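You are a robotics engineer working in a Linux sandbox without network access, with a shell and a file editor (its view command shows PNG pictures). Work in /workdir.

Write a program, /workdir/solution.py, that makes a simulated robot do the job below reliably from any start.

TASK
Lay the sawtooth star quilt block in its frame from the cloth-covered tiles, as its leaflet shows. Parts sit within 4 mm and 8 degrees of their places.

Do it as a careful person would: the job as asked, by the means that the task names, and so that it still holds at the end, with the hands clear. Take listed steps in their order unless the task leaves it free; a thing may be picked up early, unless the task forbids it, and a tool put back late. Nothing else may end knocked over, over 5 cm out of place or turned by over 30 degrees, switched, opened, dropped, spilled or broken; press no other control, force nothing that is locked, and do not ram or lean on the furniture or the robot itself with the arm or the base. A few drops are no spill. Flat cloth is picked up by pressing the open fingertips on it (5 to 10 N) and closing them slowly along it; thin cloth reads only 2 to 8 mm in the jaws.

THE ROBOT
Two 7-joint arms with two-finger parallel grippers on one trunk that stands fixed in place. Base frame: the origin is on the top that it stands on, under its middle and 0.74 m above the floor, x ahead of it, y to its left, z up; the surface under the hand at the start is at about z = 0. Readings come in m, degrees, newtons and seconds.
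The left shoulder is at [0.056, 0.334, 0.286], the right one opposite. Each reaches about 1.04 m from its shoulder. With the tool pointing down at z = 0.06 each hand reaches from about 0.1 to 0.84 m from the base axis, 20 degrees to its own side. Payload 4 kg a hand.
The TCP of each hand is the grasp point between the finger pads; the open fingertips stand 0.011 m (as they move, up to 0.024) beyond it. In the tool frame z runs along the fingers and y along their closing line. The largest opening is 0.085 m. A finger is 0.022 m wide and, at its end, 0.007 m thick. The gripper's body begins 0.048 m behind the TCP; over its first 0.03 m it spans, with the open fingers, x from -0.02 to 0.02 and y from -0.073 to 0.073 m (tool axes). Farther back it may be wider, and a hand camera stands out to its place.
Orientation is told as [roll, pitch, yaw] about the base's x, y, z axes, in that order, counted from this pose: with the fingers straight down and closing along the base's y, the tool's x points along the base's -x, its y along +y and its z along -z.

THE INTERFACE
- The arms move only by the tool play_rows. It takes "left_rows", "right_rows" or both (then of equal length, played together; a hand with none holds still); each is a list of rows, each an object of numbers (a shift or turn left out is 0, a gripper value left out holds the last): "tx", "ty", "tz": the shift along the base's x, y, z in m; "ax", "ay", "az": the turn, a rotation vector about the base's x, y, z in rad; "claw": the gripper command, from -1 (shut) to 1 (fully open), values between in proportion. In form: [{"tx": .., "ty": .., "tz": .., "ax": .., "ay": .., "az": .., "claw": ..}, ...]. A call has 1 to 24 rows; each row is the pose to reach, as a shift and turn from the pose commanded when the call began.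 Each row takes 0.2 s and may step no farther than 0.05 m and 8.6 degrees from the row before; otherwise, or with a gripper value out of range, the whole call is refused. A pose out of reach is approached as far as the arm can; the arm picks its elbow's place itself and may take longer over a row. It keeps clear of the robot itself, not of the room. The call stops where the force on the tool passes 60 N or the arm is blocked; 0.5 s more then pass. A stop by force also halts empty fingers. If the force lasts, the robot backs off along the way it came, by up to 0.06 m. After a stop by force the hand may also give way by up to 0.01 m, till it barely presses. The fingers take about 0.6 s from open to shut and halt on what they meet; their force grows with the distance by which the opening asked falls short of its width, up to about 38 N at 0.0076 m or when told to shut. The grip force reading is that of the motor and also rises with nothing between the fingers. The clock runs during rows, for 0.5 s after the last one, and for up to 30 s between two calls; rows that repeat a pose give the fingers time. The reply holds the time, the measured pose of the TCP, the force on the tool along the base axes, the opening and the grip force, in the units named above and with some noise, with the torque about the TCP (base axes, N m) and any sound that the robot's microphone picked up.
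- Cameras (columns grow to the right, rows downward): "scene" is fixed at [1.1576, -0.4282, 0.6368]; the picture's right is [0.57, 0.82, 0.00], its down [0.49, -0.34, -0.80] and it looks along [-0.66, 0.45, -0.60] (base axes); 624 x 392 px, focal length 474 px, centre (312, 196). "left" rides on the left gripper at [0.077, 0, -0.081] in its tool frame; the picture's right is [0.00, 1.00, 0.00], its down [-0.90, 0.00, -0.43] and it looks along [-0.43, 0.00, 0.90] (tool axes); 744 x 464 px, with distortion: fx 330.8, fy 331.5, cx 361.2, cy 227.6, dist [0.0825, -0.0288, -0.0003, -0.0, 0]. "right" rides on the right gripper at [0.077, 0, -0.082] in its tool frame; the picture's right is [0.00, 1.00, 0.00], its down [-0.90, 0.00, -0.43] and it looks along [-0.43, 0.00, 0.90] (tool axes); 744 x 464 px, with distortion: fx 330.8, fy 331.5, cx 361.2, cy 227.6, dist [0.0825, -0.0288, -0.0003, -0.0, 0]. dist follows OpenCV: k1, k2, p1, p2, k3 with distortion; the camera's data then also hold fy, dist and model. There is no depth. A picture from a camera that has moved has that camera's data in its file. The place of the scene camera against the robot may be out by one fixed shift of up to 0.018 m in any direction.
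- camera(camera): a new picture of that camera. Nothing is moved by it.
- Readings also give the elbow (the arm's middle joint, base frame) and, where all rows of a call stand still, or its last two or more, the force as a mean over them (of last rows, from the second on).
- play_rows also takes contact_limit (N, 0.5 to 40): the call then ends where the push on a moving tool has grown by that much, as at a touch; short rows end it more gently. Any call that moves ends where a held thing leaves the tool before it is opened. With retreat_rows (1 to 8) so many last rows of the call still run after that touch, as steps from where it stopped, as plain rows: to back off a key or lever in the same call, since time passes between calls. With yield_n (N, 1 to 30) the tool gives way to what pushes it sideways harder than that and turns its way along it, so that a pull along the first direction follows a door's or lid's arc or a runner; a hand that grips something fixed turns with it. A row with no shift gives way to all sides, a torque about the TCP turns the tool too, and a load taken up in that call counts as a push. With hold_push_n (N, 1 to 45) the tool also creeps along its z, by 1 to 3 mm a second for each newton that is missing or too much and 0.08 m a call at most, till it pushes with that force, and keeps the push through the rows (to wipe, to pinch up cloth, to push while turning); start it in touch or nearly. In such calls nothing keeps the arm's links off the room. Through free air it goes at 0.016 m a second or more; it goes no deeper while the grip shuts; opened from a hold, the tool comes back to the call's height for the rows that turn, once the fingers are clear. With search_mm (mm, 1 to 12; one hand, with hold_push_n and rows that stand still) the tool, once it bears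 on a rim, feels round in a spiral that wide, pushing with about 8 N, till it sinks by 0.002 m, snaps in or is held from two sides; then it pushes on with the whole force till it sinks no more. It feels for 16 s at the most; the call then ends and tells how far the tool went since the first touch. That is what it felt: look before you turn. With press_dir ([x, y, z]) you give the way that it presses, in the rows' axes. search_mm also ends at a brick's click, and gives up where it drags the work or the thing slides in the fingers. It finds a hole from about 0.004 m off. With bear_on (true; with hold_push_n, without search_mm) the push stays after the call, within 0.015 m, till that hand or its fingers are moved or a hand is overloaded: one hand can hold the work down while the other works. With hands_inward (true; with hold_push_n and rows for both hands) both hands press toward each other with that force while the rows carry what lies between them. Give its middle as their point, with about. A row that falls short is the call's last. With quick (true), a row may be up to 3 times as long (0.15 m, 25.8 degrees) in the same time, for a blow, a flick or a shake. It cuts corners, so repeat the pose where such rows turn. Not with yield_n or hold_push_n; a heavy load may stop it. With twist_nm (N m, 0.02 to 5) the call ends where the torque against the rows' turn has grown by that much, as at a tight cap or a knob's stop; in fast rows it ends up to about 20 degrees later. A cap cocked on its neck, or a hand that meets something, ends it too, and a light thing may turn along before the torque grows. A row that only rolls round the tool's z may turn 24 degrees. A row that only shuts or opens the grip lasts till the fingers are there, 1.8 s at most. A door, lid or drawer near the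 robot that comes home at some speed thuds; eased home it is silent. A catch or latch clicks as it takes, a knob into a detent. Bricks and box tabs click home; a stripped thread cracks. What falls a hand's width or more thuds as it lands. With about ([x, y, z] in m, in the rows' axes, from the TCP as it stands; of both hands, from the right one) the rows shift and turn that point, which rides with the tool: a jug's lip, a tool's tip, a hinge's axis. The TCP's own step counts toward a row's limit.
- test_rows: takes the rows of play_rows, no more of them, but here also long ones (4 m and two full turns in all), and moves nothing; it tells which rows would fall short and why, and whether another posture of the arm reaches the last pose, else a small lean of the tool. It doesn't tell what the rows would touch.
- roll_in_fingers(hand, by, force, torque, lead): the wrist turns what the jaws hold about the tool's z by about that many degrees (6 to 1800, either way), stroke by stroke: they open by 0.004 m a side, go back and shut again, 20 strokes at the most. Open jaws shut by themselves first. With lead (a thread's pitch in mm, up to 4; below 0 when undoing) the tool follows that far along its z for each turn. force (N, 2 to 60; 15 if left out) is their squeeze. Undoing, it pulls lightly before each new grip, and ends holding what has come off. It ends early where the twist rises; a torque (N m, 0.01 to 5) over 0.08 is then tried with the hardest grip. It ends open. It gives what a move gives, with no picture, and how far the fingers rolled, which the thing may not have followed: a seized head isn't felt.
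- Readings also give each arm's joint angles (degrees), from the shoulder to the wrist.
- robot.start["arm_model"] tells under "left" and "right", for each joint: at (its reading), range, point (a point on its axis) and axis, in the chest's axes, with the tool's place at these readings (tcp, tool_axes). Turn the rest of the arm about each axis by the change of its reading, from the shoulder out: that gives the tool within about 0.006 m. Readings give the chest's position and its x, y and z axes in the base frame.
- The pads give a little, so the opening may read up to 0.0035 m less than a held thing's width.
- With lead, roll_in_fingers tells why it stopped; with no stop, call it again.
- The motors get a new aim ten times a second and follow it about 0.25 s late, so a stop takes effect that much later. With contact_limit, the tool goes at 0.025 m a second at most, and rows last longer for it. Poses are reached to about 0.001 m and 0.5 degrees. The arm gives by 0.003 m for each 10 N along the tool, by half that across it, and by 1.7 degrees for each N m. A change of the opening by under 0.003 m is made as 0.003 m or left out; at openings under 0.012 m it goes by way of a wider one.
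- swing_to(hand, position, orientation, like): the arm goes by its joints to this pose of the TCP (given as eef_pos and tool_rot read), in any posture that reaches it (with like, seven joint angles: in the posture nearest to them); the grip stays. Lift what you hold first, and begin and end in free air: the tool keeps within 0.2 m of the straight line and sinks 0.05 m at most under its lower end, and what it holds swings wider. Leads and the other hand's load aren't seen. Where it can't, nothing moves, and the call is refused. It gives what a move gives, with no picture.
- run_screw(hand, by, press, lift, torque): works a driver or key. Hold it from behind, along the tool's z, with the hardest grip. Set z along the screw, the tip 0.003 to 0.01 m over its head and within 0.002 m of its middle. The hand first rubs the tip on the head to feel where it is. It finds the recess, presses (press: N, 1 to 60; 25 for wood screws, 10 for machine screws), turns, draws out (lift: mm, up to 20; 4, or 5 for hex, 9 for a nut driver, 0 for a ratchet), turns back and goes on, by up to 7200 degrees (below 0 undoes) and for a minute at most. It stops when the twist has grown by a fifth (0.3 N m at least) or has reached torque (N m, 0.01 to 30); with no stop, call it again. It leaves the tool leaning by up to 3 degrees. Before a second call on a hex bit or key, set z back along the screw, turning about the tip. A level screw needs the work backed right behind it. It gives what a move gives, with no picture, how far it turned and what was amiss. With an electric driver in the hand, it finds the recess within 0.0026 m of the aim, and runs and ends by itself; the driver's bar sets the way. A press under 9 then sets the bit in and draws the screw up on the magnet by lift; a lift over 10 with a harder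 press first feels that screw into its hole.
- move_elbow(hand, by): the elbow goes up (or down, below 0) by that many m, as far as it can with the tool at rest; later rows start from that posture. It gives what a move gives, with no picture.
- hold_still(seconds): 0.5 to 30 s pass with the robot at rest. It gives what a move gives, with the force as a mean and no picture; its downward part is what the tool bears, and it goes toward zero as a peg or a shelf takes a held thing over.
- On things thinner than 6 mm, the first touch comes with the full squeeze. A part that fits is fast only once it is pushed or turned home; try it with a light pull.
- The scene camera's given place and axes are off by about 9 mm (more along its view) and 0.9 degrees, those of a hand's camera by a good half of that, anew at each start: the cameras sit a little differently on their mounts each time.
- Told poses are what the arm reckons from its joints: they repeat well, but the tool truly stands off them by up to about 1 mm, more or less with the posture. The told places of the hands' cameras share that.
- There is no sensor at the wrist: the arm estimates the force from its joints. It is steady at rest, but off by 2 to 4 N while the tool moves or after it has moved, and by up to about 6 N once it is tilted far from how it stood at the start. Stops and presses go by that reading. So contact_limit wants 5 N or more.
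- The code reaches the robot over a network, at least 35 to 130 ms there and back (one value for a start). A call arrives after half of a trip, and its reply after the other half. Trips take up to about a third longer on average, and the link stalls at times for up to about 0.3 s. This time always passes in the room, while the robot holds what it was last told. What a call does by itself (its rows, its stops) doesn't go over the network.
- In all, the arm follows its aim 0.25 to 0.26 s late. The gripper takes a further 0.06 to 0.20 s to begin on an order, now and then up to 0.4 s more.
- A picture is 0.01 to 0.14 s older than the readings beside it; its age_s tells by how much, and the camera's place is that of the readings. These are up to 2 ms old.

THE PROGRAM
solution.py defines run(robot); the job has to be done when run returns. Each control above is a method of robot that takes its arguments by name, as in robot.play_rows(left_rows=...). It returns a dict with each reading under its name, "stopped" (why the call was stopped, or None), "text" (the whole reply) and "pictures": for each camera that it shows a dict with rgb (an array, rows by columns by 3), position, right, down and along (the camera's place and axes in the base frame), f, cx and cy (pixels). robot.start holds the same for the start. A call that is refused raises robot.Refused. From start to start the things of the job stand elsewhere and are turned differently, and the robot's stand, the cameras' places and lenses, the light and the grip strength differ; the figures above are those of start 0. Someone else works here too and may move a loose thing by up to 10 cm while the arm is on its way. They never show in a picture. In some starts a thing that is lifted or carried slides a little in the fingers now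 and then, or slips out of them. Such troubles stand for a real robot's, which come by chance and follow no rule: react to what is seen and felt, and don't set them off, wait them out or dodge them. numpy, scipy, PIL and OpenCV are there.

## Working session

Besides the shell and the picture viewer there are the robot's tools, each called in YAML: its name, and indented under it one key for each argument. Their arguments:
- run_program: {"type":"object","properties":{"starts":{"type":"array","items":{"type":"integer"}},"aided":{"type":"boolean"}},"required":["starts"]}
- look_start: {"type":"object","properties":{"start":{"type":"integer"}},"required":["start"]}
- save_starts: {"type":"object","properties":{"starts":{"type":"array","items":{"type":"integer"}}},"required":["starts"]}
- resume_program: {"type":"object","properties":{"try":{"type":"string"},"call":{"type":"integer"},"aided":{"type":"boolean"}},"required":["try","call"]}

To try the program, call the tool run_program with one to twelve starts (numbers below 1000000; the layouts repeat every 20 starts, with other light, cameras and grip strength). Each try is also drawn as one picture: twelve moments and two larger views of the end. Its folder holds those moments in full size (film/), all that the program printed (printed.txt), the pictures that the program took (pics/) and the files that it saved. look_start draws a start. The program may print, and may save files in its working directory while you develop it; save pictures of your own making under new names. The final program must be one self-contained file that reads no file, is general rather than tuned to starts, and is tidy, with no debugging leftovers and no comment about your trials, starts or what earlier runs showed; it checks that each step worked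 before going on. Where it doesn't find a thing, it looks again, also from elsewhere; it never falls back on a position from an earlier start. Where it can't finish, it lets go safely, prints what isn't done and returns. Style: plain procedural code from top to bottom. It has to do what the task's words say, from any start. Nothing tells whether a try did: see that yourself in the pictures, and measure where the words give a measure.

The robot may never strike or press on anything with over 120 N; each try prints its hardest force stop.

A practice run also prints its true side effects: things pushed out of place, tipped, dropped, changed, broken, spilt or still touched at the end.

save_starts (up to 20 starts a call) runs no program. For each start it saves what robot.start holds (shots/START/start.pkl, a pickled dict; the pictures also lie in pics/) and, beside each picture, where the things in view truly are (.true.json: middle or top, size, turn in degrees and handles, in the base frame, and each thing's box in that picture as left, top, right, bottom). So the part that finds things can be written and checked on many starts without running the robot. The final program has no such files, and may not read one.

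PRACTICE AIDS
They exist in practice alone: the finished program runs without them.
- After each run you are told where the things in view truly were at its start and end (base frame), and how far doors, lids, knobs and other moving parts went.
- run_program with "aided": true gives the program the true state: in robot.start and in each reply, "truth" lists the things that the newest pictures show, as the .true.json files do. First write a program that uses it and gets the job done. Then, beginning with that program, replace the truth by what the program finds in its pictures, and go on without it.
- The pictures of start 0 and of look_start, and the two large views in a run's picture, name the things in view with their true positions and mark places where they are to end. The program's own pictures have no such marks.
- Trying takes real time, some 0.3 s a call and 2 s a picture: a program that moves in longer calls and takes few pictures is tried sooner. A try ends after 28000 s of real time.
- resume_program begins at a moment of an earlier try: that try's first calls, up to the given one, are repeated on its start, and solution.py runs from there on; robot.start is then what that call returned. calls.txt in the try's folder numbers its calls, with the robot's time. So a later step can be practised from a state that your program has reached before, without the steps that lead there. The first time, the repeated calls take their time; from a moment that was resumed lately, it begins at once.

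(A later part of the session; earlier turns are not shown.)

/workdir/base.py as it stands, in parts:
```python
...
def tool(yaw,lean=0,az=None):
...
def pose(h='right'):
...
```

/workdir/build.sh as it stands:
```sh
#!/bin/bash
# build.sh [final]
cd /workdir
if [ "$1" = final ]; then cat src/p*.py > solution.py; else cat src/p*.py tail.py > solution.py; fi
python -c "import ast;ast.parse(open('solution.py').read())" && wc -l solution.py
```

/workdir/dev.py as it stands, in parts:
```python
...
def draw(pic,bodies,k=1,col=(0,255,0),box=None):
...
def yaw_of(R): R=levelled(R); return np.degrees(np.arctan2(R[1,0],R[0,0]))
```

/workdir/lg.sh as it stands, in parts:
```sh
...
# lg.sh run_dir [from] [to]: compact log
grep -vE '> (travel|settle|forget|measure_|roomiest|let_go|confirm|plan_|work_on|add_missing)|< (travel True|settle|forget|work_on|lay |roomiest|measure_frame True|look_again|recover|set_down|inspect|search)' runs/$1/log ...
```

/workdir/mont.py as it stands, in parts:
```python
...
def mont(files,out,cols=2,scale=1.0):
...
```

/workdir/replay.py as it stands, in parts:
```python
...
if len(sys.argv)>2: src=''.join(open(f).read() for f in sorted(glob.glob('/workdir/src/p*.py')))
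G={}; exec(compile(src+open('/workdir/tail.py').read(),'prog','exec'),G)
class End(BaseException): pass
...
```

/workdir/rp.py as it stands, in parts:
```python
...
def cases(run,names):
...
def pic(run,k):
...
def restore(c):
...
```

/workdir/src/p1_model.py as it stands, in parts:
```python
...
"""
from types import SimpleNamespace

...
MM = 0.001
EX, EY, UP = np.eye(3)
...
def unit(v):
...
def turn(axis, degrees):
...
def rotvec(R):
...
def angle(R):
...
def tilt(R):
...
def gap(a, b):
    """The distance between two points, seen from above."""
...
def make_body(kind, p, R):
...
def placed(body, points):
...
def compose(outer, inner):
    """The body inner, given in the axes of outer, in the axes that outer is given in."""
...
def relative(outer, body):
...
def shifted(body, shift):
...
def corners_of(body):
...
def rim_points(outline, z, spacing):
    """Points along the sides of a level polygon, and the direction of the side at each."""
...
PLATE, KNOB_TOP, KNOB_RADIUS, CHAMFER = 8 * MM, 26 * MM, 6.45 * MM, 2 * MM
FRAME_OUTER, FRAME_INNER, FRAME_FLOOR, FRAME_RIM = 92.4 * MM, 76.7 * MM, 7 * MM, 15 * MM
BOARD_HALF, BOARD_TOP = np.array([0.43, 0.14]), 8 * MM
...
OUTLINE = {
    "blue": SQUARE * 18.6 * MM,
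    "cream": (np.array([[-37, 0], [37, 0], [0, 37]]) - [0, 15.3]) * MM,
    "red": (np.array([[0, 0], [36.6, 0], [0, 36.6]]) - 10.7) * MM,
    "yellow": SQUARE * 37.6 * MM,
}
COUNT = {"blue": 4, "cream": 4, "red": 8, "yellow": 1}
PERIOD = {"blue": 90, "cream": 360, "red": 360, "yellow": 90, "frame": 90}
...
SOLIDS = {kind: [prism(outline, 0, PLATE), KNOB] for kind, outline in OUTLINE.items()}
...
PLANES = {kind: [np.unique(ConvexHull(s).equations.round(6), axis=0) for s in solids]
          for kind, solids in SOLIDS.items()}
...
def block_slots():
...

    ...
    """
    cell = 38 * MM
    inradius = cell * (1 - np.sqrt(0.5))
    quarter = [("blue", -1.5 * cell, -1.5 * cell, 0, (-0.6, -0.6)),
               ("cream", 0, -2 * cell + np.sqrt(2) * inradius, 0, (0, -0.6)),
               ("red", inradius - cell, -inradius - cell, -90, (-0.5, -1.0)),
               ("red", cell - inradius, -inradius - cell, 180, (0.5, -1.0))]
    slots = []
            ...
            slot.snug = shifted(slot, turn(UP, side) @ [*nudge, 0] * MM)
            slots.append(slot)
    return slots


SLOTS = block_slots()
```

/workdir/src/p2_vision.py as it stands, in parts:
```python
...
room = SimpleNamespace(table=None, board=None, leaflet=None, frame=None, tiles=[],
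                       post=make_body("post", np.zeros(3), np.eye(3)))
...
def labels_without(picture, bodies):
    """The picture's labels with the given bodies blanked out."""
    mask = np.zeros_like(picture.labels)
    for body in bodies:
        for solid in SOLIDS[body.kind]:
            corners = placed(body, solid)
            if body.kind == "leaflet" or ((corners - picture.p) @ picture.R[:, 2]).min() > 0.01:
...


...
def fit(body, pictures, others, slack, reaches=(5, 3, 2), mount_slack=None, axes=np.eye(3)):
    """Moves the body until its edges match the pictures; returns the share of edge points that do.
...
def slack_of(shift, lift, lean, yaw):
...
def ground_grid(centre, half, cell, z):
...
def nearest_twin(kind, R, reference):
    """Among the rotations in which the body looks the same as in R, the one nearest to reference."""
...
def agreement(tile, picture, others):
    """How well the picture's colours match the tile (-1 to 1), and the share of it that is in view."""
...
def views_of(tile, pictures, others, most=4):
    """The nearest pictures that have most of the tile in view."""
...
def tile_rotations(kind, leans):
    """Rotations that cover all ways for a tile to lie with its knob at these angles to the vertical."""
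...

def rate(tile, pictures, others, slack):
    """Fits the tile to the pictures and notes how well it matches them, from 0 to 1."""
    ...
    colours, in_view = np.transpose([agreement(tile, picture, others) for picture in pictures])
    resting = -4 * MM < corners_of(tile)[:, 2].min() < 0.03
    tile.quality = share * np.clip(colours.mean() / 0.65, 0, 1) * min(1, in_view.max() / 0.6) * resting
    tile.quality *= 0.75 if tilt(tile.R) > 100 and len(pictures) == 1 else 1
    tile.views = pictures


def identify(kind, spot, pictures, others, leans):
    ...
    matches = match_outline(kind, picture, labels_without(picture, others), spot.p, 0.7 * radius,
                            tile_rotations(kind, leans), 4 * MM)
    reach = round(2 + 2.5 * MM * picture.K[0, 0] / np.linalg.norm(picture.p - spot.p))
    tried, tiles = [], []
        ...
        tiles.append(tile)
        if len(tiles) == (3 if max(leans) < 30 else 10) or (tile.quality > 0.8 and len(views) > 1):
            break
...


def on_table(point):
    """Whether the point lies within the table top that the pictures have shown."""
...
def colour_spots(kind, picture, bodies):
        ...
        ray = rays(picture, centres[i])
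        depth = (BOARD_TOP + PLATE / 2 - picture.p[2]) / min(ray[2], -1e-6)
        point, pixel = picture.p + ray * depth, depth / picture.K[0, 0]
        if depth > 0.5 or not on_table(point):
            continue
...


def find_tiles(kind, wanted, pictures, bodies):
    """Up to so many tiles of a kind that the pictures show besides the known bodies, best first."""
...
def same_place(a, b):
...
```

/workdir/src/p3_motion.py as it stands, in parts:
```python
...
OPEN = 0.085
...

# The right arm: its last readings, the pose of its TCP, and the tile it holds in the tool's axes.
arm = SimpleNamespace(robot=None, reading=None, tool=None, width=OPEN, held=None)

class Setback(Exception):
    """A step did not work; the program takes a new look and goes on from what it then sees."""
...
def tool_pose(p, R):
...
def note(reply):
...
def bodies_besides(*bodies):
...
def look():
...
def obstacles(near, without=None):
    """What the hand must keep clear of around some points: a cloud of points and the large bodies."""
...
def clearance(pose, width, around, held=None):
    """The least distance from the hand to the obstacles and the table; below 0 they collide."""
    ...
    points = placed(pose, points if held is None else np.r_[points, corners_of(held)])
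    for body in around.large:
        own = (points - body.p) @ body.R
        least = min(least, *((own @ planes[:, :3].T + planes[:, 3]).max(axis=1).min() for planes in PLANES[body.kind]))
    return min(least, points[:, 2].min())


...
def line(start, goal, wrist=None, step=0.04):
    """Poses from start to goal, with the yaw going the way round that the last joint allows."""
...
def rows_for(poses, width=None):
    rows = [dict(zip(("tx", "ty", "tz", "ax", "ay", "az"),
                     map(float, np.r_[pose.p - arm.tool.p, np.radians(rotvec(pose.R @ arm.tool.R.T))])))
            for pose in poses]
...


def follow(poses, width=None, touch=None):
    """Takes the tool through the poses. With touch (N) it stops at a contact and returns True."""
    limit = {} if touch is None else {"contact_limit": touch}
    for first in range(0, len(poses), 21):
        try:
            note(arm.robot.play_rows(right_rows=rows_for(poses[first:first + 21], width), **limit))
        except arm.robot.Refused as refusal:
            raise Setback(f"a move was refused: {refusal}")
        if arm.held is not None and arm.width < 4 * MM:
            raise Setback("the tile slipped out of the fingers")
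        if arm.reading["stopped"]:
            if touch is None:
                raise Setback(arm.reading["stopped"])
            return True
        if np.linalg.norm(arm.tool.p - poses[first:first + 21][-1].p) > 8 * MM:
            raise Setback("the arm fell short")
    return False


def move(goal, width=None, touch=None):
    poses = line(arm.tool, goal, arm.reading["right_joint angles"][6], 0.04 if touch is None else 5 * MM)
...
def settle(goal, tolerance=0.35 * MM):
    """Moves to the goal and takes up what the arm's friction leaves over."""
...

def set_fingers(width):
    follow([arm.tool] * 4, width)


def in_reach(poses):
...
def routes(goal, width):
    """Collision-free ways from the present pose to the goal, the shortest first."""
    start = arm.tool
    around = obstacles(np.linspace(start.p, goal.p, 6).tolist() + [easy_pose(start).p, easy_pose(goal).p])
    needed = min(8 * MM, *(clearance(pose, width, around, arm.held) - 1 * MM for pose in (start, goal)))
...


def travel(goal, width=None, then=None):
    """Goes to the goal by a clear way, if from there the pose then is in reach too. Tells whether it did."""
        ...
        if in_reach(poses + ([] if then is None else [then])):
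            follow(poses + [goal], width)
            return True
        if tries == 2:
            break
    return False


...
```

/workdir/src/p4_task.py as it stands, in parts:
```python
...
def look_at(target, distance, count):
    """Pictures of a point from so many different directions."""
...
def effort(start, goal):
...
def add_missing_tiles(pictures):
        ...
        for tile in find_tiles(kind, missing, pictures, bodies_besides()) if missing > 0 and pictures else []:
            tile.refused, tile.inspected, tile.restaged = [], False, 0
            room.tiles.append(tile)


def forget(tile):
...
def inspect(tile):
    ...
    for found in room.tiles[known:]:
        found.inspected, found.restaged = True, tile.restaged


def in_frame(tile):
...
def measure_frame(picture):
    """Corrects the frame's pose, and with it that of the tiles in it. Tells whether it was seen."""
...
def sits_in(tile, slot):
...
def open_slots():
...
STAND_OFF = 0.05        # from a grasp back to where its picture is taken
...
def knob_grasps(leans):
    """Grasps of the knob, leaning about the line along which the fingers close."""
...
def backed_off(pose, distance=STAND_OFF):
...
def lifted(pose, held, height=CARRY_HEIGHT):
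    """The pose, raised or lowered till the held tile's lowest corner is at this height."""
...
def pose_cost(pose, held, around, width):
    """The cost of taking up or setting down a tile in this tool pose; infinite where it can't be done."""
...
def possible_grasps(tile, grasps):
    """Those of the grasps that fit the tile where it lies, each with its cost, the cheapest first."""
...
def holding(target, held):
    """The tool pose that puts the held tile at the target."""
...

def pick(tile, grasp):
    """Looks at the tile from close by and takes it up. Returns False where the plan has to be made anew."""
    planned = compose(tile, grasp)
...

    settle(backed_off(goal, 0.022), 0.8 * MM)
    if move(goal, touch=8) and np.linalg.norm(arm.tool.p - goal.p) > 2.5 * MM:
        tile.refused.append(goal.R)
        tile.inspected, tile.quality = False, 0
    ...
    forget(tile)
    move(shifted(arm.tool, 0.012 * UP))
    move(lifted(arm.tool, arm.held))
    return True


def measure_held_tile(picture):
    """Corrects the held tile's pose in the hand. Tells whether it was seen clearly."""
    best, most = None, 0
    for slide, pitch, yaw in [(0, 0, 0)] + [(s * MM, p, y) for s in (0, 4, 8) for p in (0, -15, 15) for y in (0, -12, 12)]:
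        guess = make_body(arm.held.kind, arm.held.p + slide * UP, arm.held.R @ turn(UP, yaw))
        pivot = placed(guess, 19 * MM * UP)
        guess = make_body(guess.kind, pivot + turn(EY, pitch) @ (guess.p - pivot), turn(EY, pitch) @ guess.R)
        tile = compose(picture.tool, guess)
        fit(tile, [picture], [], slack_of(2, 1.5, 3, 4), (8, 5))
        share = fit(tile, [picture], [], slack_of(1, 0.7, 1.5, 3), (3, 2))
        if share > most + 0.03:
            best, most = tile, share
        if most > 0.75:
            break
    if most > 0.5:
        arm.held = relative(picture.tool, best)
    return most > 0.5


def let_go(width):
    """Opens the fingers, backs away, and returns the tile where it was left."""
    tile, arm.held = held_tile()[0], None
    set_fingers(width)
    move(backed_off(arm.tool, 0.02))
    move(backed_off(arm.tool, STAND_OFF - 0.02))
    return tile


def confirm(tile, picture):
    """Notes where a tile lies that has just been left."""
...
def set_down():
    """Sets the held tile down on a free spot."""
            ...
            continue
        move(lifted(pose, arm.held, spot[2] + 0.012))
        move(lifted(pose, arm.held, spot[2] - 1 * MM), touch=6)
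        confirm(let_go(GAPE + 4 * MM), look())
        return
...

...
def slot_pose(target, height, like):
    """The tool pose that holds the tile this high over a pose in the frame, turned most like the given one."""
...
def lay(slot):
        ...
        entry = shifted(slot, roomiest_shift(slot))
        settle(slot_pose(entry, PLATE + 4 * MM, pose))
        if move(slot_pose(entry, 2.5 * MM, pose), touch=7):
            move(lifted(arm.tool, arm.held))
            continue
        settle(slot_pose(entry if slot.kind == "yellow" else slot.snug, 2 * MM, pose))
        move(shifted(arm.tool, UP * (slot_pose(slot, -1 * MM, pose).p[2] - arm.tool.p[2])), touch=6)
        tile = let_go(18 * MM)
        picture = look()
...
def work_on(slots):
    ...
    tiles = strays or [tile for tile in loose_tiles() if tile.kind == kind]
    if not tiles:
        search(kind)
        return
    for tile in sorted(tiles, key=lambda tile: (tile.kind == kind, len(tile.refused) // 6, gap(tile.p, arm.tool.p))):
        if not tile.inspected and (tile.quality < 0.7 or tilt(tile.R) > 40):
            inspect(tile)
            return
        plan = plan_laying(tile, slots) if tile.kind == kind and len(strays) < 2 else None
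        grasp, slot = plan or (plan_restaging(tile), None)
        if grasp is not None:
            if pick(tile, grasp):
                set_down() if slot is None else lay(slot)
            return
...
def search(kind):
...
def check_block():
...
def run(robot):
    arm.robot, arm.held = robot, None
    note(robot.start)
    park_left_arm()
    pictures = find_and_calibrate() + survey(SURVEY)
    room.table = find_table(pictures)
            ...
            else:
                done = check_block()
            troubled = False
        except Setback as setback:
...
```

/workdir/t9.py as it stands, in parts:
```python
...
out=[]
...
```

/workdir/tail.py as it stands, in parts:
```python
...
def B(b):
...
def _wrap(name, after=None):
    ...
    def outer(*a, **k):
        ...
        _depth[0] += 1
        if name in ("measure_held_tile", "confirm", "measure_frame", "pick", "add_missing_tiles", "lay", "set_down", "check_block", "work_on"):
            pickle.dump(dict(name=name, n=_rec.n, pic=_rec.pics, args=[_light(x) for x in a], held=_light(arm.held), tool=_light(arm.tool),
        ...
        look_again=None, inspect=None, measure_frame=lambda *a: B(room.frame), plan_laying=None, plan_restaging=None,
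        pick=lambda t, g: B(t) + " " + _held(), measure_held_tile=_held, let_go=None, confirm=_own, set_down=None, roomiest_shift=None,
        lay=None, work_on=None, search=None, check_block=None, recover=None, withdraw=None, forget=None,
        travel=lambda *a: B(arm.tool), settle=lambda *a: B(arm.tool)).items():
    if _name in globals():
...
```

View /workdir/v/a.png

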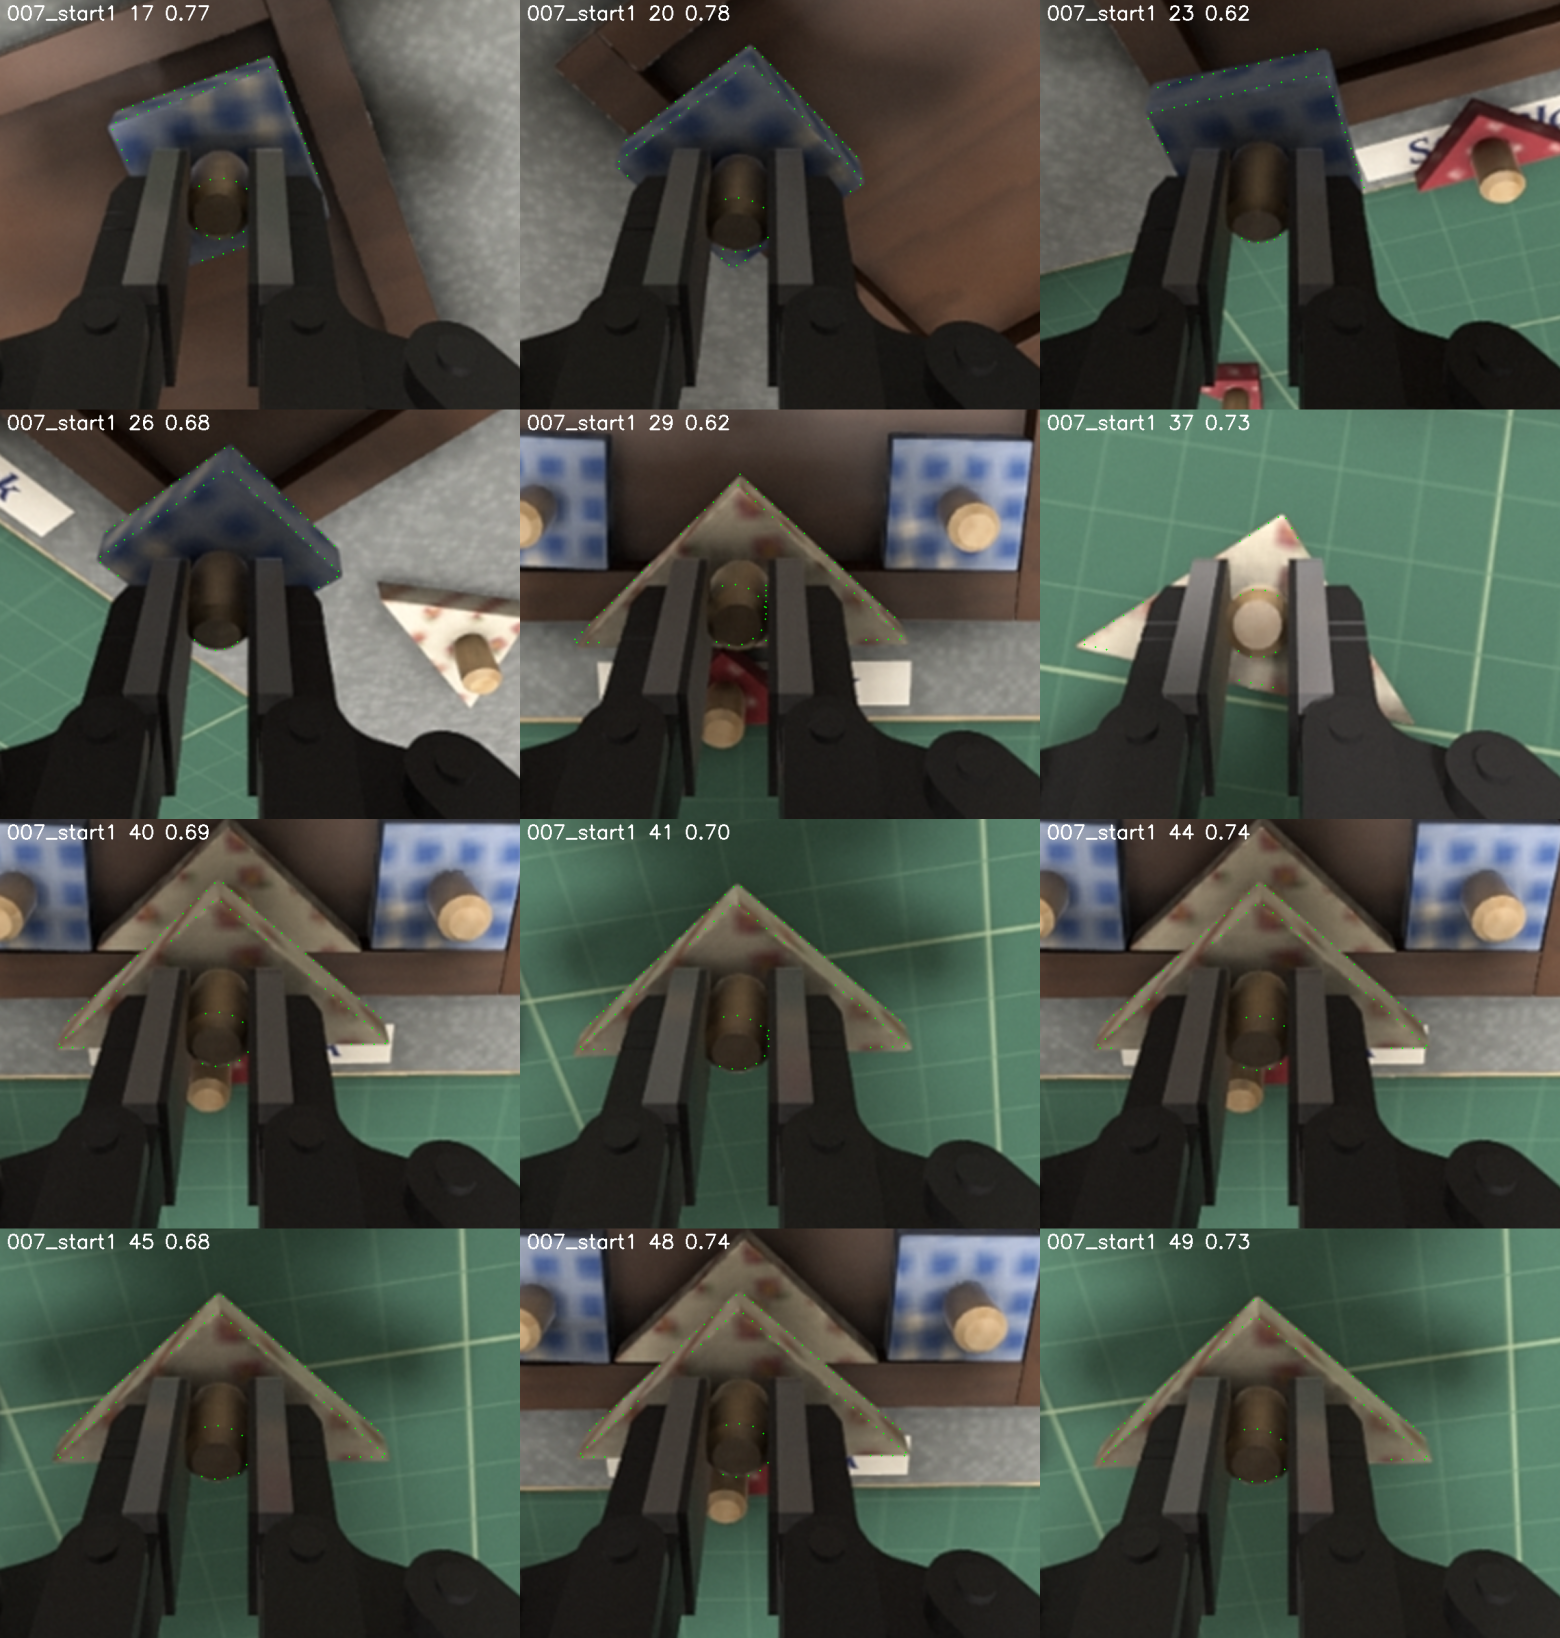

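```bash
cd /workdir && python - <<'EOF'
def sub(path,pairs):
    s=open(path).read()
    for a,b in pairs:
        assert s.count(a)==1,(path,a,s.count(a))
        s=s.replace(a,b)
    open(path,'w').write(s)
open('ed.py','w').write('''def sub(path,pairs):
    s=open(path).read()
    for a,b in pairs:
        assert s.count(a)==1,(path,a,s.count(a))
        s=s.replace(a,b)
    open(path,'w').write(s)
def func(path,name,new):
    import re
    s=open(path).read()
    m=re.search(r'^def '+name+r'\\(.*?(?=^\\S|\\Z)',s,re.S|re.M) if 0 else re.search(r'^def '+name+r'\\([^\\n]*\\n(?:(?:[ \\t][^\\n]*)?\\n)*',s,re.M)
    assert m,name
    tail='\\n\\n' if m.end()<len(s) else ''
    s=s[:m.start()]+((new.strip('\\n')+'\\n'+tail) if new else '')+s[m.end():]
    open(path,'w').write(s)
P1,P2,P3,P4=['/workdir/src/'+x for x in ('p1_model.py','p2_vision.py','p3_motion.py','p4_task.py')]
''')
exec(open('ed.py').read())
sub(P1,[('''    quarter = [("blue", -1.5 * cell, -1.5 * cell, 0, (-0.6, -0.6)),
               ("cream", 0, -2 * cell + np.sqrt(2) * inradius, 0, (0, -0.6)),
               ("red", inradius - cell, -inradius - cell, -90, (-0.5, -1.0)),
               ("red", cell - inradius, -inradius - cell, 180, (0.5, -1.0))]''','''    quarter = [("blue", -1.5 * cell, -1.5 * cell, 0, (-0.9, -0.9)),
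               ("cream", 0, -2 * cell + np.sqrt(2) * inradius, 0, (0, -1.0)),
               ("red", inradius - cell, -inradius - cell, -90, (-0.7, -1.4)),
               ("red", cell - inradius, -inradius - cell, 180, (0.7, -1.4))]''')])
sub(P2,[('''    """The picture's labels with the given bodies blanked out."""
    mask = np.zeros_like(picture.labels)
    for body in bodies:
        for solid in SOLIDS[body.kind]:
''','''    """The picture's labels with the given bodies blanked out; of the frame, only its walls."""
    mask = np.zeros_like(picture.labels)
    for body in bodies:
        for solid in SOLIDS[body.kind][:4]:
'''),
('''    resting = -4 * MM < corners_of(tile)[:, 2].min() < 0.03
''','''    resting = -4 * MM < corners_of(tile)[:, 2].min() < 0.036 and on_table(tile.p)
'''),
('''                            tile_rotations(kind, leans), 4 * MM)
''','''                            tile_rotations(kind, leans), spot.p[2] - PLATE)
'''),
('''        depth = (BOARD_TOP + PLATE / 2 - picture.p[2]) / min(ray[2], -1e-6)
        point, pixel = picture.p + ray * depth, depth / picture.K[0, 0]
''','''        for top in (BOARD_TOP + FRAME_RIM, BOARD_TOP / 2 + PLATE):
            depth = (top - picture.p[2]) / min(ray[2], -1e-6)
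            point, pixel = picture.p + ray * depth, depth / picture.K[0, 0]
            if np.abs((point - room.frame.p) @ room.frame.R)[:2].max() < FRAME_OUTER:
                break
'''),
])
sub(P3,[('''# The right arm: its last readings, the pose of its TCP, and the tile it holds in the tool's axes.
arm = SimpleNamespace(robot=None, reading=None, tool=None, width=OPEN, held=None)''',
'''# The right arm: its last readings, its TCP as measured and as commanded, and the held tile in the tool's axes.
arm = SimpleNamespace(robot=None, reading=None, tool=None, command=None, width=OPEN, held=None)'''),
('''np.r_[pose.p - arm.tool.p, np.radians(rotvec(pose.R @ arm.tool.R.T))]''','''np.r_[pose.p - arm.command.p, np.radians(rotvec(pose.R @ arm.command.R.T))]'''),
('''    start = arm.tool
    around''','''    start = arm.command
    around'''),
('''            follow(poses + [goal], width)
            return True
''','''            follow(poses + [goal], width)
            # In free air the tool stands where it is commanded, which keeps the reckoning from drifting.
            trust = 1 if np.linalg.norm(arm.tool.p - goal.p) > 1.5 * MM else 0.15
            arm.command = tool_pose(goal.p + trust * (arm.tool.p - goal.p), turn(rotvec(arm.tool.R @ goal.R.T), trust) @ goal.R)
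            return True
''')])
func(P3,'follow','''
def follow(poses, width=None, touch=None):
    """Takes the tool through the poses. With touch (N) it ends early where it meets something."""
    limit = {} if touch is None else {"contact_limit": touch}
    for first in range(0, len(poses), 21):
        part = poses[first:first + 21]
        try:
            note(arm.robot.play_rows(right_rows=rows_for(part, width), **limit))
        except arm.robot.Refused as refusal:
            raise Setback(f"a move was refused: {refusal}")
        arm.command = arm.tool if arm.reading["stopped"] else part[-1]
        if arm.held is not None and arm.width < 4 * MM:
            raise Setback("the tile slipped out of the fingers")
        if arm.reading["stopped"]:
            if touch is None:
                raise Setback(arm.reading["stopped"])
            return
        if touch is None and np.linalg.norm(arm.tool.p - arm.command.p) > 8 * MM and len(poses) > 1:
            raise Setback("the arm fell short")
''')
func(P3,'move','''
def move(*goals, touch=None):
    """Goes straight from goal to goal."""
    poses, step = [arm.command], 0.03 if touch is None else 5 * MM
    for goal in goals:
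        poses += line(poses[-1], goal, step=step)
    follow(poses[1:] + poses[-1:], touch=touch)
''')
func(P3,'settle','')
func(P3,'set_fingers','''
def set_fingers(width):
    note(arm.robot.play_rows(right_rows=rows_for([arm.command] * 4, width)))
''')
sub(P3,[(''' > 8 * MM and len(poses) > 1:''',''' > 8 * MM:''')])

sub(P4,[('''    settle(backed_off(goal, 0.022), 0.8 * MM)
    if move(goal, touch=8) and np.linalg.norm(arm.tool.p - goal.p) > 2.5 * MM:
''','''    move(backed_off(goal, 0.03), goal, touch=8)
    if np.linalg.norm(arm.tool.p - goal.p) > 2.5 * MM:
'''),
('''    move(shifted(arm.tool, 0.012 * UP))
    move(lifted(arm.tool, arm.held))
''','''    move(shifted(goal, 4 * MM * UP), shifted(goal, 14 * MM * UP), lifted(goal, arm.held))
'''),
('''    move(backed_off(arm.tool, 0.02))
    move(backed_off(arm.tool, STAND_OFF - 0.02))
''','''    move(backed_off(arm.tool, 5 * MM), backed_off(arm.tool, 0.02), backed_off(arm.tool))
'''),
('''        move(lifted(pose, arm.held, spot[2] + 0.012))
        move(lifted(pose, arm.held, spot[2] - 1 * MM), touch=6)
''','''        move(lifted(pose, arm.held, spot[2] - 1 * MM), touch=6)
'''),
('''    tile.refused, tile.inspected, tile.restaged = [], False, 0
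    if tile.quality > 0.55:
''','''    tile.refused, tile.inspected = [], False
    if tile.quality > 0.42:
'''),
('''            tile.refused, tile.inspected, tile.restaged = [], False, 0
''','''            tile.refused, tile.inspected = [], False
'''),
('''        found.inspected, found.restaged = True, tile.restaged
''','''        found.inspected = True
'''),
('''        settle(slot_pose(entry, PLATE + 4 * MM, pose))
        if move(slot_pose(entry, 2.5 * MM, pose), touch=7):
            move(lifted(arm.tool, arm.held))
            continue
        settle(slot_pose(entry if slot.kind == "yellow" else slot.snug, 2 * MM, pose))
        move(shifted(arm.tool, UP * (slot_pose(slot, -1 * MM, pose).p[2] - arm.tool.p[2])), touch=6)
''','''        move(slot_pose(entry, 0.032, pose), slot_pose(entry, 2 * MM, pose), touch=7)
        if arm.tool.p[2] > pose.p[2] + 5 * MM:
            move(lifted(arm.tool, arm.held))
            continue
        seat = entry if slot.kind == "yellow" else slot.snug
        move(slot_pose(seat, 2 * MM, pose), slot_pose(seat, -0.5 * MM, pose), touch=7)
'''),
('''    note(robot.start)
''','''    note(robot.start)
    arm.command = arm.tool
'''),
])
func(P4,'measure_held_tile','''
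def measure_held_tile(picture):
    """Corrects the held tile's pose in the hand. Tells whether it was seen clearly.

    The pads let the tile move only in their own plane and turn about its knob. That it has slid
    or tipped in them is believed only if the picture then matches clearly better.
    """
    expected, closing = compose(picture.tool, arm.held), picture.tool.R[:, 1]
    along = expected.R[:, 2] if abs(arm.held.R[1, 2]) < 0.7 else -picture.tool.R[:, 2]
    along = unit(along - closing * (closing @ along))
    axes, pinch = np.c_[np.cross(closing, along), closing, along], placed(expected, 19 * MM * UP)
    firm, loose = np.array([1.5 * MM, 0.6 * MM, 0.15 * MM, 0.1, 0.15, 4]), np.array([2 * MM, 0.6 * MM, 1 * MM, 0.3, 3, 4])
    best, most = None, 0
    for slack, slide, tip, spin in [(firm, 0, 0, 0), *product([loose], (0, 3, 7), (0, -12, 12), (0, -12, 12))]:
        R = turn(closing, tip) @ turn(along, spin)
        tile = make_body(expected.kind, pinch + R @ (expected.p - pinch) - slide * MM * along, R @ expected.R)
        fit(tile, [picture], [], slack, (6, 4), axes=axes)
        share = fit(tile, [picture], [], slack, (3, 2), axes=axes)
        doubt = 0 if slack is firm else 0.1 + 15 * abs((tile.p - expected.p) @ along) + 0.004 * angle(tile.R @ expected.R.T)
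        if share - doubt > most:
            best, most = tile, share - doubt
        if most > 0.78:
            break
    if most > 0.4:
        arm.held = relative(picture.tool, best)
    return most > 0.4
''')
sub(P1,[('from types import','from itertools import product\nfrom types import')])
EOF
sed -i 's/, settle=lambda \*a: B(arm.tool)//' tail.py; python - <<'EOF'
s=open('/workdir/tail.py').read()
s=s.replace('''travel=lambda *a: B(arm.tool))''','''travel=lambda *a: B(arm.tool), move=lambda *a: B(arm.tool) + f" F{arm.reading['right_contact_force']}")''')
open('/workdir/tail.py','w').write(s)
s=open('/workdir/lg.sh').read()
s=s.replace('> (travel|settle','> (travel|move|settle').replace('< (travel True|settle','< (travel True|move|settle')
open('/workdir/lg.sh','w').write(s)
EOF
grep -n "wrist" src/p3_motion.py; ./build.sh; python -m pyflakes solution.py 2>/dev/null | head
cat > t24.py <<'EOF'
import sys
exec(open('rp.py').read())
run='007_start3'
for c in cases(run,['add_missing_tiles'])[1:7]:
    a=restore(c); P=[pic(run,k) for k in a[0]]; n=len(room.tiles); t=time.time()
    add_missing_tiles(P)
    print(a[0],n,[(x.kind,np.round(x.p*1000,1),round(yaw_of(x.R)),round(tilt(x.R)),round(x.quality,2)) for x in room.tiles[n:]],round(time.time()-t,1))
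EOF
timeout 300 python t24.py
```

```text
46:    """How many degrees the joints are from their ends, or from a stretched elbow or wrist."""
81:        (-54, 50, 48, -380, -76),                               # body and wrist
121:def line(start, goal, wrist=None, step=0.04):
125:    wanted = q1[6] + q1[0] - q0[0] - (q0[6] if wrist is None else wrist)
1679 solution.py
[49, 50] 16 [('red', array([514. , -16. ,  14.7]), 48, 3, np.float64(0.8))] 0.3
[61, 62] 15 [('red', array([ 489.1, -178.6,    0.1]), -121, 0, np.float64(0.91)), ('red', array([514.1, -22.2,  23.4]), -92, 9, np.float64(0.72))] 4.4
[67, 68, 69] 15 [('red', array([ 489.9, -177.7,    0.8]), -100, 1, np.float64(0.98))] 0.2
[87, 88] 15 [('red', array([513.9, -14.4,  15.1]), -87, 0, np.float64(0.81)), ('red', array([591.2,  61.6,  15. ]), -91, 0, np.float64(0.88))] 0.3
[92, 93, 94, 95, 96, 97, 98, 99, 100] 15 [('red', array([514.3, -14.3,  15. ]), -89, 0, np.float64(0.81)), ('red', array([591.2,  63.5,  15.2]), -92, 4, np.float64(0.87))] 0.7
[101, 102, 103, 104, 105, 106, 107, 108] 15 [('red', array([514. , -14.5,  15. ]), -88, 0, np.float64(0.76))] 0.6
```

```bash
cd /workdir && cat > t24.py <<'EOF'
import sys
exec(open('rp.py').read())
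run='007_start3'; ims=[]
for c in cases(run,['add_missing_tiles'])[1:3]:
    a=restore(c); P=[pic(run,k) for k in a[0]]; n=len(room.tiles); t=time.time()
    add_missing_tiles(P)
    for x in room.tiles[n:]:
        print(x.kind,np.round(x.p*1000,1),round(yaw_of(x.R)),round(tilt(x.R)),round(x.quality,2),len(x.views),[np.round(agreement(x,p,bodies_besides(x)),2) for p in P])
        for p in P: ims.append(draw(p,[x],5,box=(x.p,500)))
mont(ims,'v/a.png',4,0.8)
EOF
timeout 300 python t24.py
```

```text
red [514.  -16.   14.7] 48 3 0.8 2 [array([0.83, 0.84]), array([0.59, 0.85])]
red [ 489.1 -178.6    0.1] -121 0 0.91 2 [array([0.88, 1.  ]), array([0.85, 1.  ])]
red [514.1 -22.2  23.4] -92 9 0.72 1 [array([0.61, 0.82]), array([0., 0.])]
```

View /workdir/v/a.png

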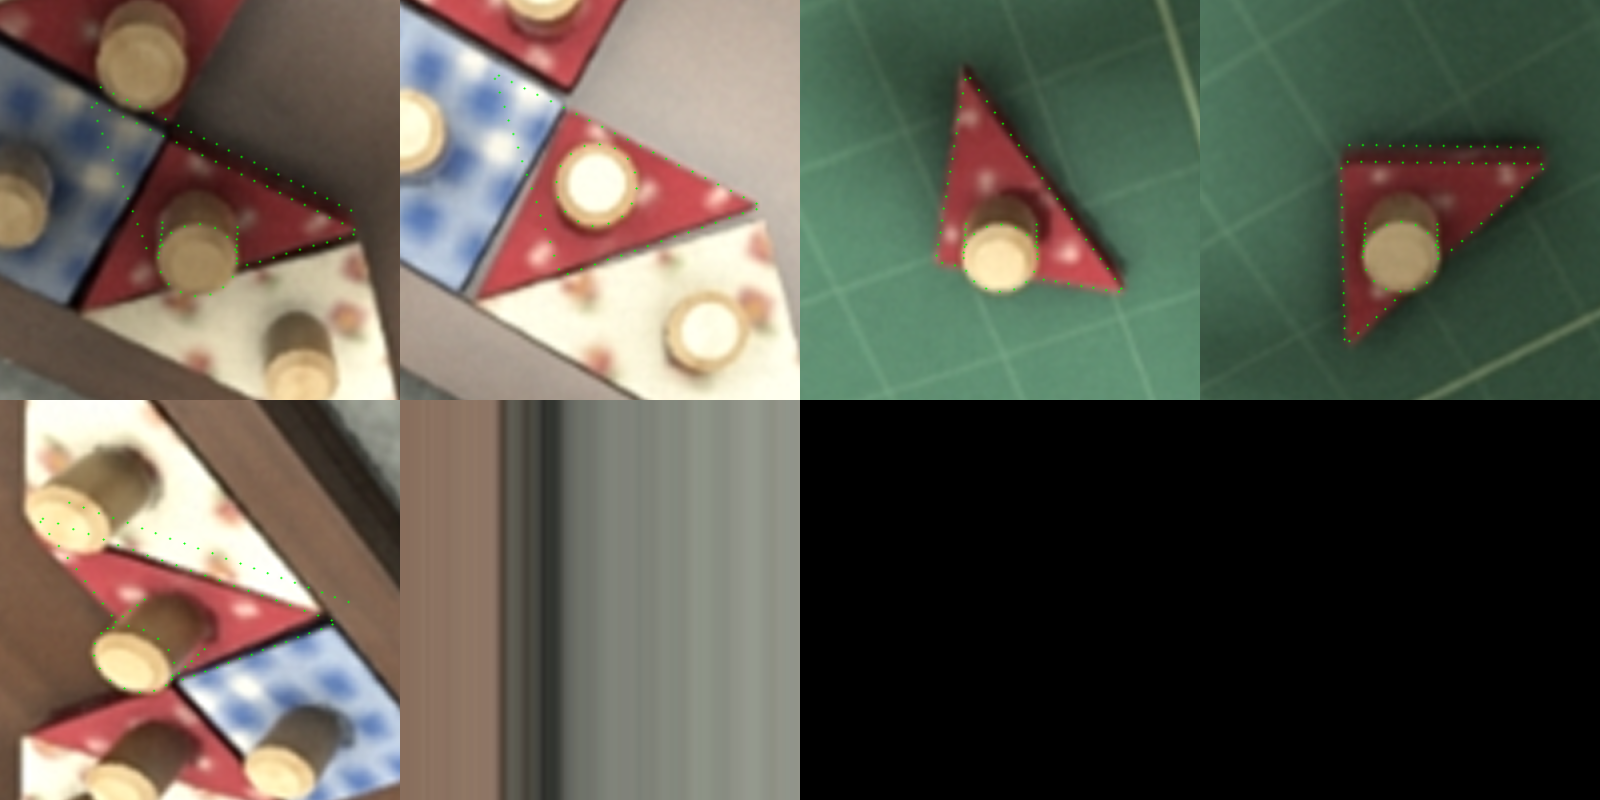

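```bash
cd /workdir && python - <<'EOF'
exec(open('ed.py').read())
sub(P1,[('''            slots.append(slot)
''','''            slot.nudges, slot.misses = 0, 0
            slots.append(slot)
''')])
sub(P2,[('''    tile.quality = share * np.clip(colours.mean() / 0.65, 0, 1) * min(1, in_view.max() / 0.6) * resting
    tile.quality *= 0.75 if tilt(tile.R) > 100 and len(pictures) == 1 else 1
''','''    tile.quality = share * np.clip(colours.mean() / 0.68, 0, 1) * min(1, in_view.max() / 0.6) * resting
    tile.quality *= 0.75 if tilt(tile.R) > 100 and len(pictures) == 1 else 1
    tile.quality *= 0.6 if any(cuts_into(tile, other) for other in others) else 1
'''),
('''def rate(tile,''','''def depths(points, body):
    """How far each point lies outside the body; below 0, inside."""
    own = (points - body.p) @ body.R
    return np.min([(own @ planes[:, :3].T + planes[:, 3]).max(axis=1) for planes in PLANES[body.kind]], axis=0)


def cuts_into(tile, other):
    rim = placed(tile, rim_points(OUTLINE[tile.kind], PLATE / 2, 4 * MM)[0])
    return gap(tile.p, other.p) < 0.15 and np.sum(depths(rim, other) < -2.8 * MM) > 2


def rate(tile,'''),
('''(tile.quality > 0.8 and len(views) > 1)''','''(tile.quality > 0.86 and len(views) > 1)'''),
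])
sub(P3,[('''    for body in around.large:
        own = (points - body.p) @ body.R
        least = min(least, *((own @ planes[:, :3].T + planes[:, 3]).max(axis=1).min() for planes in PLANES[body.kind]))
    return min(least, points[:, 2].min())
''','''    return min(least, points[:, 2].min(), *(depths(points, body).min() for body in around.large))
''')])
func(P4,'add_missing_tiles','''
def missing(kind):
    return COUNT[kind] - sum(tile.kind == kind for tile in room.tiles)


def remember(tile):
    tile.refused, tile.inspected = [], False
    room.tiles.append(tile)


def add_missing_tiles(pictures):
    """Looks for the tiles whose places aren't known: first in the open slots, then everywhere."""
    for slot in open_slots():
        tile, others = compose(room.frame, slot.snug), bodies_besides()
        if missing(slot.kind) and not any(same_place(tile, other) for other in room.tiles):
            views = views_of(tile, pictures, others)
            if views and agreement(tile, views[0], others)[0] > 0.35:
                rate(tile, views, others, slack_of(1.5, 1, 2, 3))
                if tile.quality > 0.62:
                    remember(tile)
    for kind in ("yellow", "red", "blue", "cream"):
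        for tile in find_tiles(kind, missing(kind), pictures, bodies_besides()) if missing(kind) else []:
            remember(tile)
''')
func(P4,'roomiest_shift','''
def room_in(slot):
    """The pose near the slot at which a tile has most room to go down, and its gaps to the other slots' tiles."""
    def outline(body):
        return placed(body, SOLIDS[body.kind][0][:len(OUTLINE[body.kind])])[:, :2]

    shifts = ground_grid([0, 0], [3 * MM, 3 * MM], 0.2 * MM, 0).reshape(-1, 3)
    own = outline(slot) + shifts[:, None, :2]
    tiles, gaps = list(filter(in_frame, room.tiles)), [FRAME_INNER - np.abs(own).max(axis=(1, 2))]
    for tile in tiles:
        other = outline(relative(room.frame, tile))
        sides = np.r_[own[0] - np.roll(own[0], 1, axis=0), other - np.roll(other, 1, axis=0)]
        axes = unit(sides[:, ::-1] * [1, -1]).T
        gaps.append(np.maximum((own @ axes).min(axis=1) - (other @ axes).max(axis=0),
                               (other @ axes).min(axis=0) - (own @ axes).max(axis=1)).max(axis=1))
    best = np.argmax(np.minimum(np.min(gaps, axis=0), 2.2 * MM) - 0.1 * np.linalg.norm(shifts, axis=1))
    return shifted(slot, shifts[best]), list(zip(np.array(gaps)[1:, best], tiles))


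def offset_from(tile, target):
    """How far the tile's corners are at most from where they would be at this pose in the frame."""
    own = relative(room.frame, tile)
    own.R = nearest_twin(own.kind, own.R, target.R)
    return np.linalg.norm(corners_of(own) - corners_of(target), axis=1).max()


def crowding_tile(slots):
    """The laid tile, with its own slot, that most needs a nudge to make room in these slots."""
    found = [(offset_from(tile, home.snug), tile, home) for slot in slots for space, tile in room_in(slot)[1]
             for home in SLOTS if space < (1.4 if slot.misses else 0.7) * MM and home.nudges < 2 and sits_in(tile, home)]
    offset, *worst = max(found, key=lambda entry: entry[0], default=[0])
    return worst if offset > 1.1 * MM else None
''')
func(P4,'lay','''
def seat(target, like):
    """Slides the held tile, just over the frame's floor, to its pose there and leaves it."""
    move(slot_pose(target, 1.5 * MM, like), slot_pose(target, -0.5 * MM, like), touch=7)
    tile = let_go(18 * MM)
    picture = look()
    measure_frame(picture)
    tile.p[2] = BOARD_TOP + FRAME_FLOOR
    confirm(tile, picture)


def lay(slot):
    """Lays the held tile in its slot; where it won't go in, it is set down beside the frame."""
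    around = obstacles(room.frame.p)
    poses = [holding(compose(room.frame, make_body(slot.kind, slot.p, slot.R @ turn(UP, a))), arm.held)
             for a in range(0, 360, PERIOD[slot.kind])]
    pose = min(poses, key=lambda pose: pose_cost(pose, arm.held, around, 18 * MM) + 0.03 * effort(arm.tool, pose))
    for _ in range(4):
        if not travel(lifted(pose, arm.held), then=pose):
            break
        picture = look()
        if not (measure_held_tile(picture) and measure_frame(picture)):
            break
        before, pose = pose, slot_pose(slot, 0, pose)
        if clearance(pose, 18 * MM, obstacles(room.frame.p)) < 0:
            break
        if gap(pose.p, before.p) > 0.015:
            continue
        entry = room_in(slot)[0]
        move(slot_pose(entry, 0.032, pose), slot_pose(entry, 1.5 * MM, pose), touch=7)
        height = arm.tool.p[2] - pose.p[2]
        if height < 5 * MM:
            seat(entry if slot.kind == "yellow" else slot.snug, pose)
            return
        move(lifted(arm.tool, arm.held))
        slot.misses += 1
        if height > 2 * PLATE:
            break
    set_down()
    measure_block()


def nudge(tile, slot):
    """Shifts a laid tile to its snug pose without taking it out."""
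    slot.nudges += 1
    grasps = possible_grasps(tile, knob_grasps((0, -10, 10)))
    if grasps and take_hold(tile, grasps[0]):
        seat(slot.snug, arm.tool)
''')
sub(P4,[('''def pick(tile, grasp):
    """Looks at the tile from close by and takes it up. Returns False where the plan has to be made anew."""''','''def take_hold(tile, grasp):
    """Looks at the tile from close by and grips it. Returns False where the plan has to be made anew."""'''),
('''    move(shifted(goal, 4 * MM * UP), shifted(goal, 14 * MM * UP), lifted(goal, arm.held))
''',''),
('''    tile.refused, tile.inspected = [], False
    if tile.quality > 0.42:
        room.tiles.append(tile)
''','''    if tile.quality > 0.42:
        remember(tile)
'''),
('''            if pick(tile, grasp):
''','''            if take_hold(tile, grasp):
                move(shifted(arm.command, 4 * MM * UP), shifted(arm.command, 14 * MM * UP), lifted(arm.command, arm.held))
'''),
('''    if not tiles:
        search(kind)
        return
''','''    if not tiles:
        search(kind)
        return
    crowding = None if strays else crowding_tile(slots)
    if crowding:
        nudge(*crowding)
        return
'''),
('''                done = check_block()
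''','''                done = measure_block() and not open_slots()
'''),
])
func(P4,'check_block','''
def measure_block():
    """Measures the frame and all tiles in it anew. Tells whether the frame was seen."""
    pictures = look_at(room.frame.p, 0.21, 2)
    if not pictures or not measure_frame(pictures[0]):
        return False
    for tile in list(filter(in_frame, room.tiles)):
        others = bodies_besides(tile)
        rate(tile, views_of(tile, pictures, others) or pictures, others, slack_of(1, 1, 2, 3))
        if tile.quality < 0.45:
            forget(tile)
    add_missing_tiles(pictures)
    return True
''')
sub('tail.py',[('''        pick=lambda t, g''','''        nudge=None, seat=None, crowding_tile=None, measure_block=lambda: " ".join(B(relative(room.frame, t)) + f"{t.quality:.2f}" for t in room.tiles if in_frame(t)),
        take_hold=lambda t, g'''),('"pick", ','"take_hold", '),('"check_block", ','"measure_block", ')])
s=open('lg.sh').read().replace('|plan_|','|plan_|crowding|seat|').replace('< (travel True|','< (travel True|crowding_tile None|seat|');open('lg.sh','w').write(s)
EOF
./build.sh; timeout 300 python t24.py; for s in 0,2,4 11,12,18; do timeout 500 python t9.py $s 2>&1 | tail -22 | cut -c1-200 & done; wait
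```

```text
1739 solution.py
red [512.9 -15.9  15. ] -87 0 0.76 2 [array([0.85, 1.  ]), array([0.74, 0.99])]
red [511.2 -18.7  15. ] -90 0 0.69 1 [array([0.74, 0.73]), array([0., 0.])]
red [ 489.1 -178.6    0.1] -121 0 0.91 2 [array([0.88, 1.  ]), array([0.85, 1.  ])]
[-0.1  -0.36] [1.08 0.41]
Traceback (most recent call last):
  File "/workdir/t9.py", line 14, in <module>
    F=find_tiles(kind,COUNT[kind],P,B); B+=F[:COUNT[kind]]
  File "/workdir/src/p2_vision.py", line 535, in find_tiles
    spots = [spot for picture in pictures for spot in colour_spots(kind, picture, bodies + sure)]
                                                      ~~~~~~~~~~~~^^^^^^^^^^^^^^^^^^^^^^^^^^^^^^
  File "/workdir/src/p2_vision.py", line 519, in colour_spots
    if np.abs((point - room.frame.p) @ room.frame.R)[:2].max() < FRAME_OUTER:
                       ^^^^^^^^^^^^
AttributeError: 'NoneType' object has no attribute 'p'
[-0.04 -0.36] [1.13 0.41]
Traceback (most recent call last):
  File "/workdir/t9.py", line 14, in <module>
    F=find_tiles(kind,COUNT[kind],P,B); B+=F[:COUNT[kind]]
  File "/workdir/src/p2_vision.py", line 535, in find_tiles
    spots = [spot for picture in pictures for spot in colour_spots(kind, picture, bodies + sure)]
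                                                      ~~~~~~~~~~~~^^^^^^^^^^^^^^^^^^^^^^^^^^^^^^
  File "/workdir/src/p2_vision.py", line 519, in colour_spots
    if np.abs((point - room.frame.p) @ room.frame.R)[:2].max() < FRAME_OUTER:
                       ^^^^^^^^^^^^
AttributeError: 'NoneType' object has no attribute 'p'
```

```bash
cd /workdir && cat t9.py
```

```text
from dev import *
import sys
names={'large square tile':'yellow','small square tile':'blue','small triangle tile':'red','large triangle tile':'cream'}
out=[]
for st in map(int,sys.argv[1].split(',')):
    s,P=load(st); c,fr,bo,le=pickle.load(open(f'v/cal{st}.pkl','rb')); camera.__dict__.update(c.__dict__)
    for p in P: aim(p)
    T={}
    for x in s:
        for t in x['truth']:
            if t['name'] in names: T[tuple(t['centre'][:2])]=t
    room.table=find_table(P); print(room.table[:,0].min(0),room.table[:,0].max(0)); B=[fr,le]; t0=time.time(); line=[]
    for kind in ('yellow','red','blue','cream'):
        F=find_tiles(kind,COUNT[kind],P,B); B+=F[:COUNT[kind]]
        for b in F:
            c=placed(b,(CORNERS[kind].min(0)+CORNERS[kind].max(0))/2)
            t=min((t for t in T.values() if names[t['name']]==kind),key=lambda t:gap(t['centre'],c))
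            e=(c-t['centre'])*1e3; dy=(np.degrees(np.arctan2(b.R[1,0],b.R[0,0]))-t['yaw']+PERIOD[kind]/2)%PERIOD[kind]-PERIOD[kind]/2
            bad=np.linalg.norm(e)>2 or abs(tilt(b.R)-t['tilt'])>3 or (t['tilt']==0 and abs(dy)>2) or b.quality<.65
            if np.linalg.norm(e)>40 and kind=='red' and b.quality>.75: continue
            if bad: print('  ',kind,b.p,'q',round(b.quality,2),'tilt',round(tilt(b.R)),t['tilt'],'e',e.round(1),round(dy,1),len(b.views)); out+=[draw(v,[b],3,box=(b.p,300)) for v in (b.views*2)[:2]]
            else: line.append([np.linalg.norm(e),abs(tilt(b.R)-t['tilt']),b.quality])
        if len(F)!=COUNT[kind]: print('  COUNT',kind,len(F))
    print(st,round(time.time()-t0,1),len(line),np.mean(line,0),np.max(line,0))
    pickle.dump([make_body(b.kind,b.p,b.R) for b in B],open(f'v/bodies{st}.pkl','wb'))
if out: mont(out[:36],'v/a.png',6)
```

```bash
cd /workdir && sed -i 's/room.table=find_table(P); print([^;]*);/room.table=find_table(P); room.frame=fr;/' t9.py && for s in 0,2,4 11,12,18; do timeout 500 python t9.py $s 2>&1 | tail -22 | cut -c1-200 & done; wait
```

```text
11 5.4 15 [0.5381 0.0916 0.9261] [1.2753 0.5602 0.9667]
   red [0.1147 0.0783 0.006 ] q 0.77 tilt 19 23 e [ 0.7 -0.8 -0.3] -0.7 3
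12 7.8 14 [0.6723 0.1176 0.9295] [1.2385 1.1822 0.9786]
   cream [0.89   0.0484 0.0104] q 0.94 tilt 0 0 e [-0.2 -0.8  2.4] -0.1 2
   cream [0.8567 0.1734 0.0081] q 0.98 tilt 12 12 e [-0.1 -0.8  2.6] 0.4 3
18 9.0 13 [0.6928 0.084  0.9247] [1.1809 1.0912 0.9672]
0 11.9 15 [0.9769 0.0862 0.9224] [1.7632 0.8289 0.9681]
   cream [0.8134 0.0498 0.0115] q 0.88 tilt 2 0 e [ 0.6 -0.1  3.4] 0.2 3
2 9.6 14 [0.7258 0.0931 0.9216] [1.2319 0.5199 0.9871]
4 4.9 15 [0.92   0.0952 0.9229] [1.4637 0.8827 0.9725]
```

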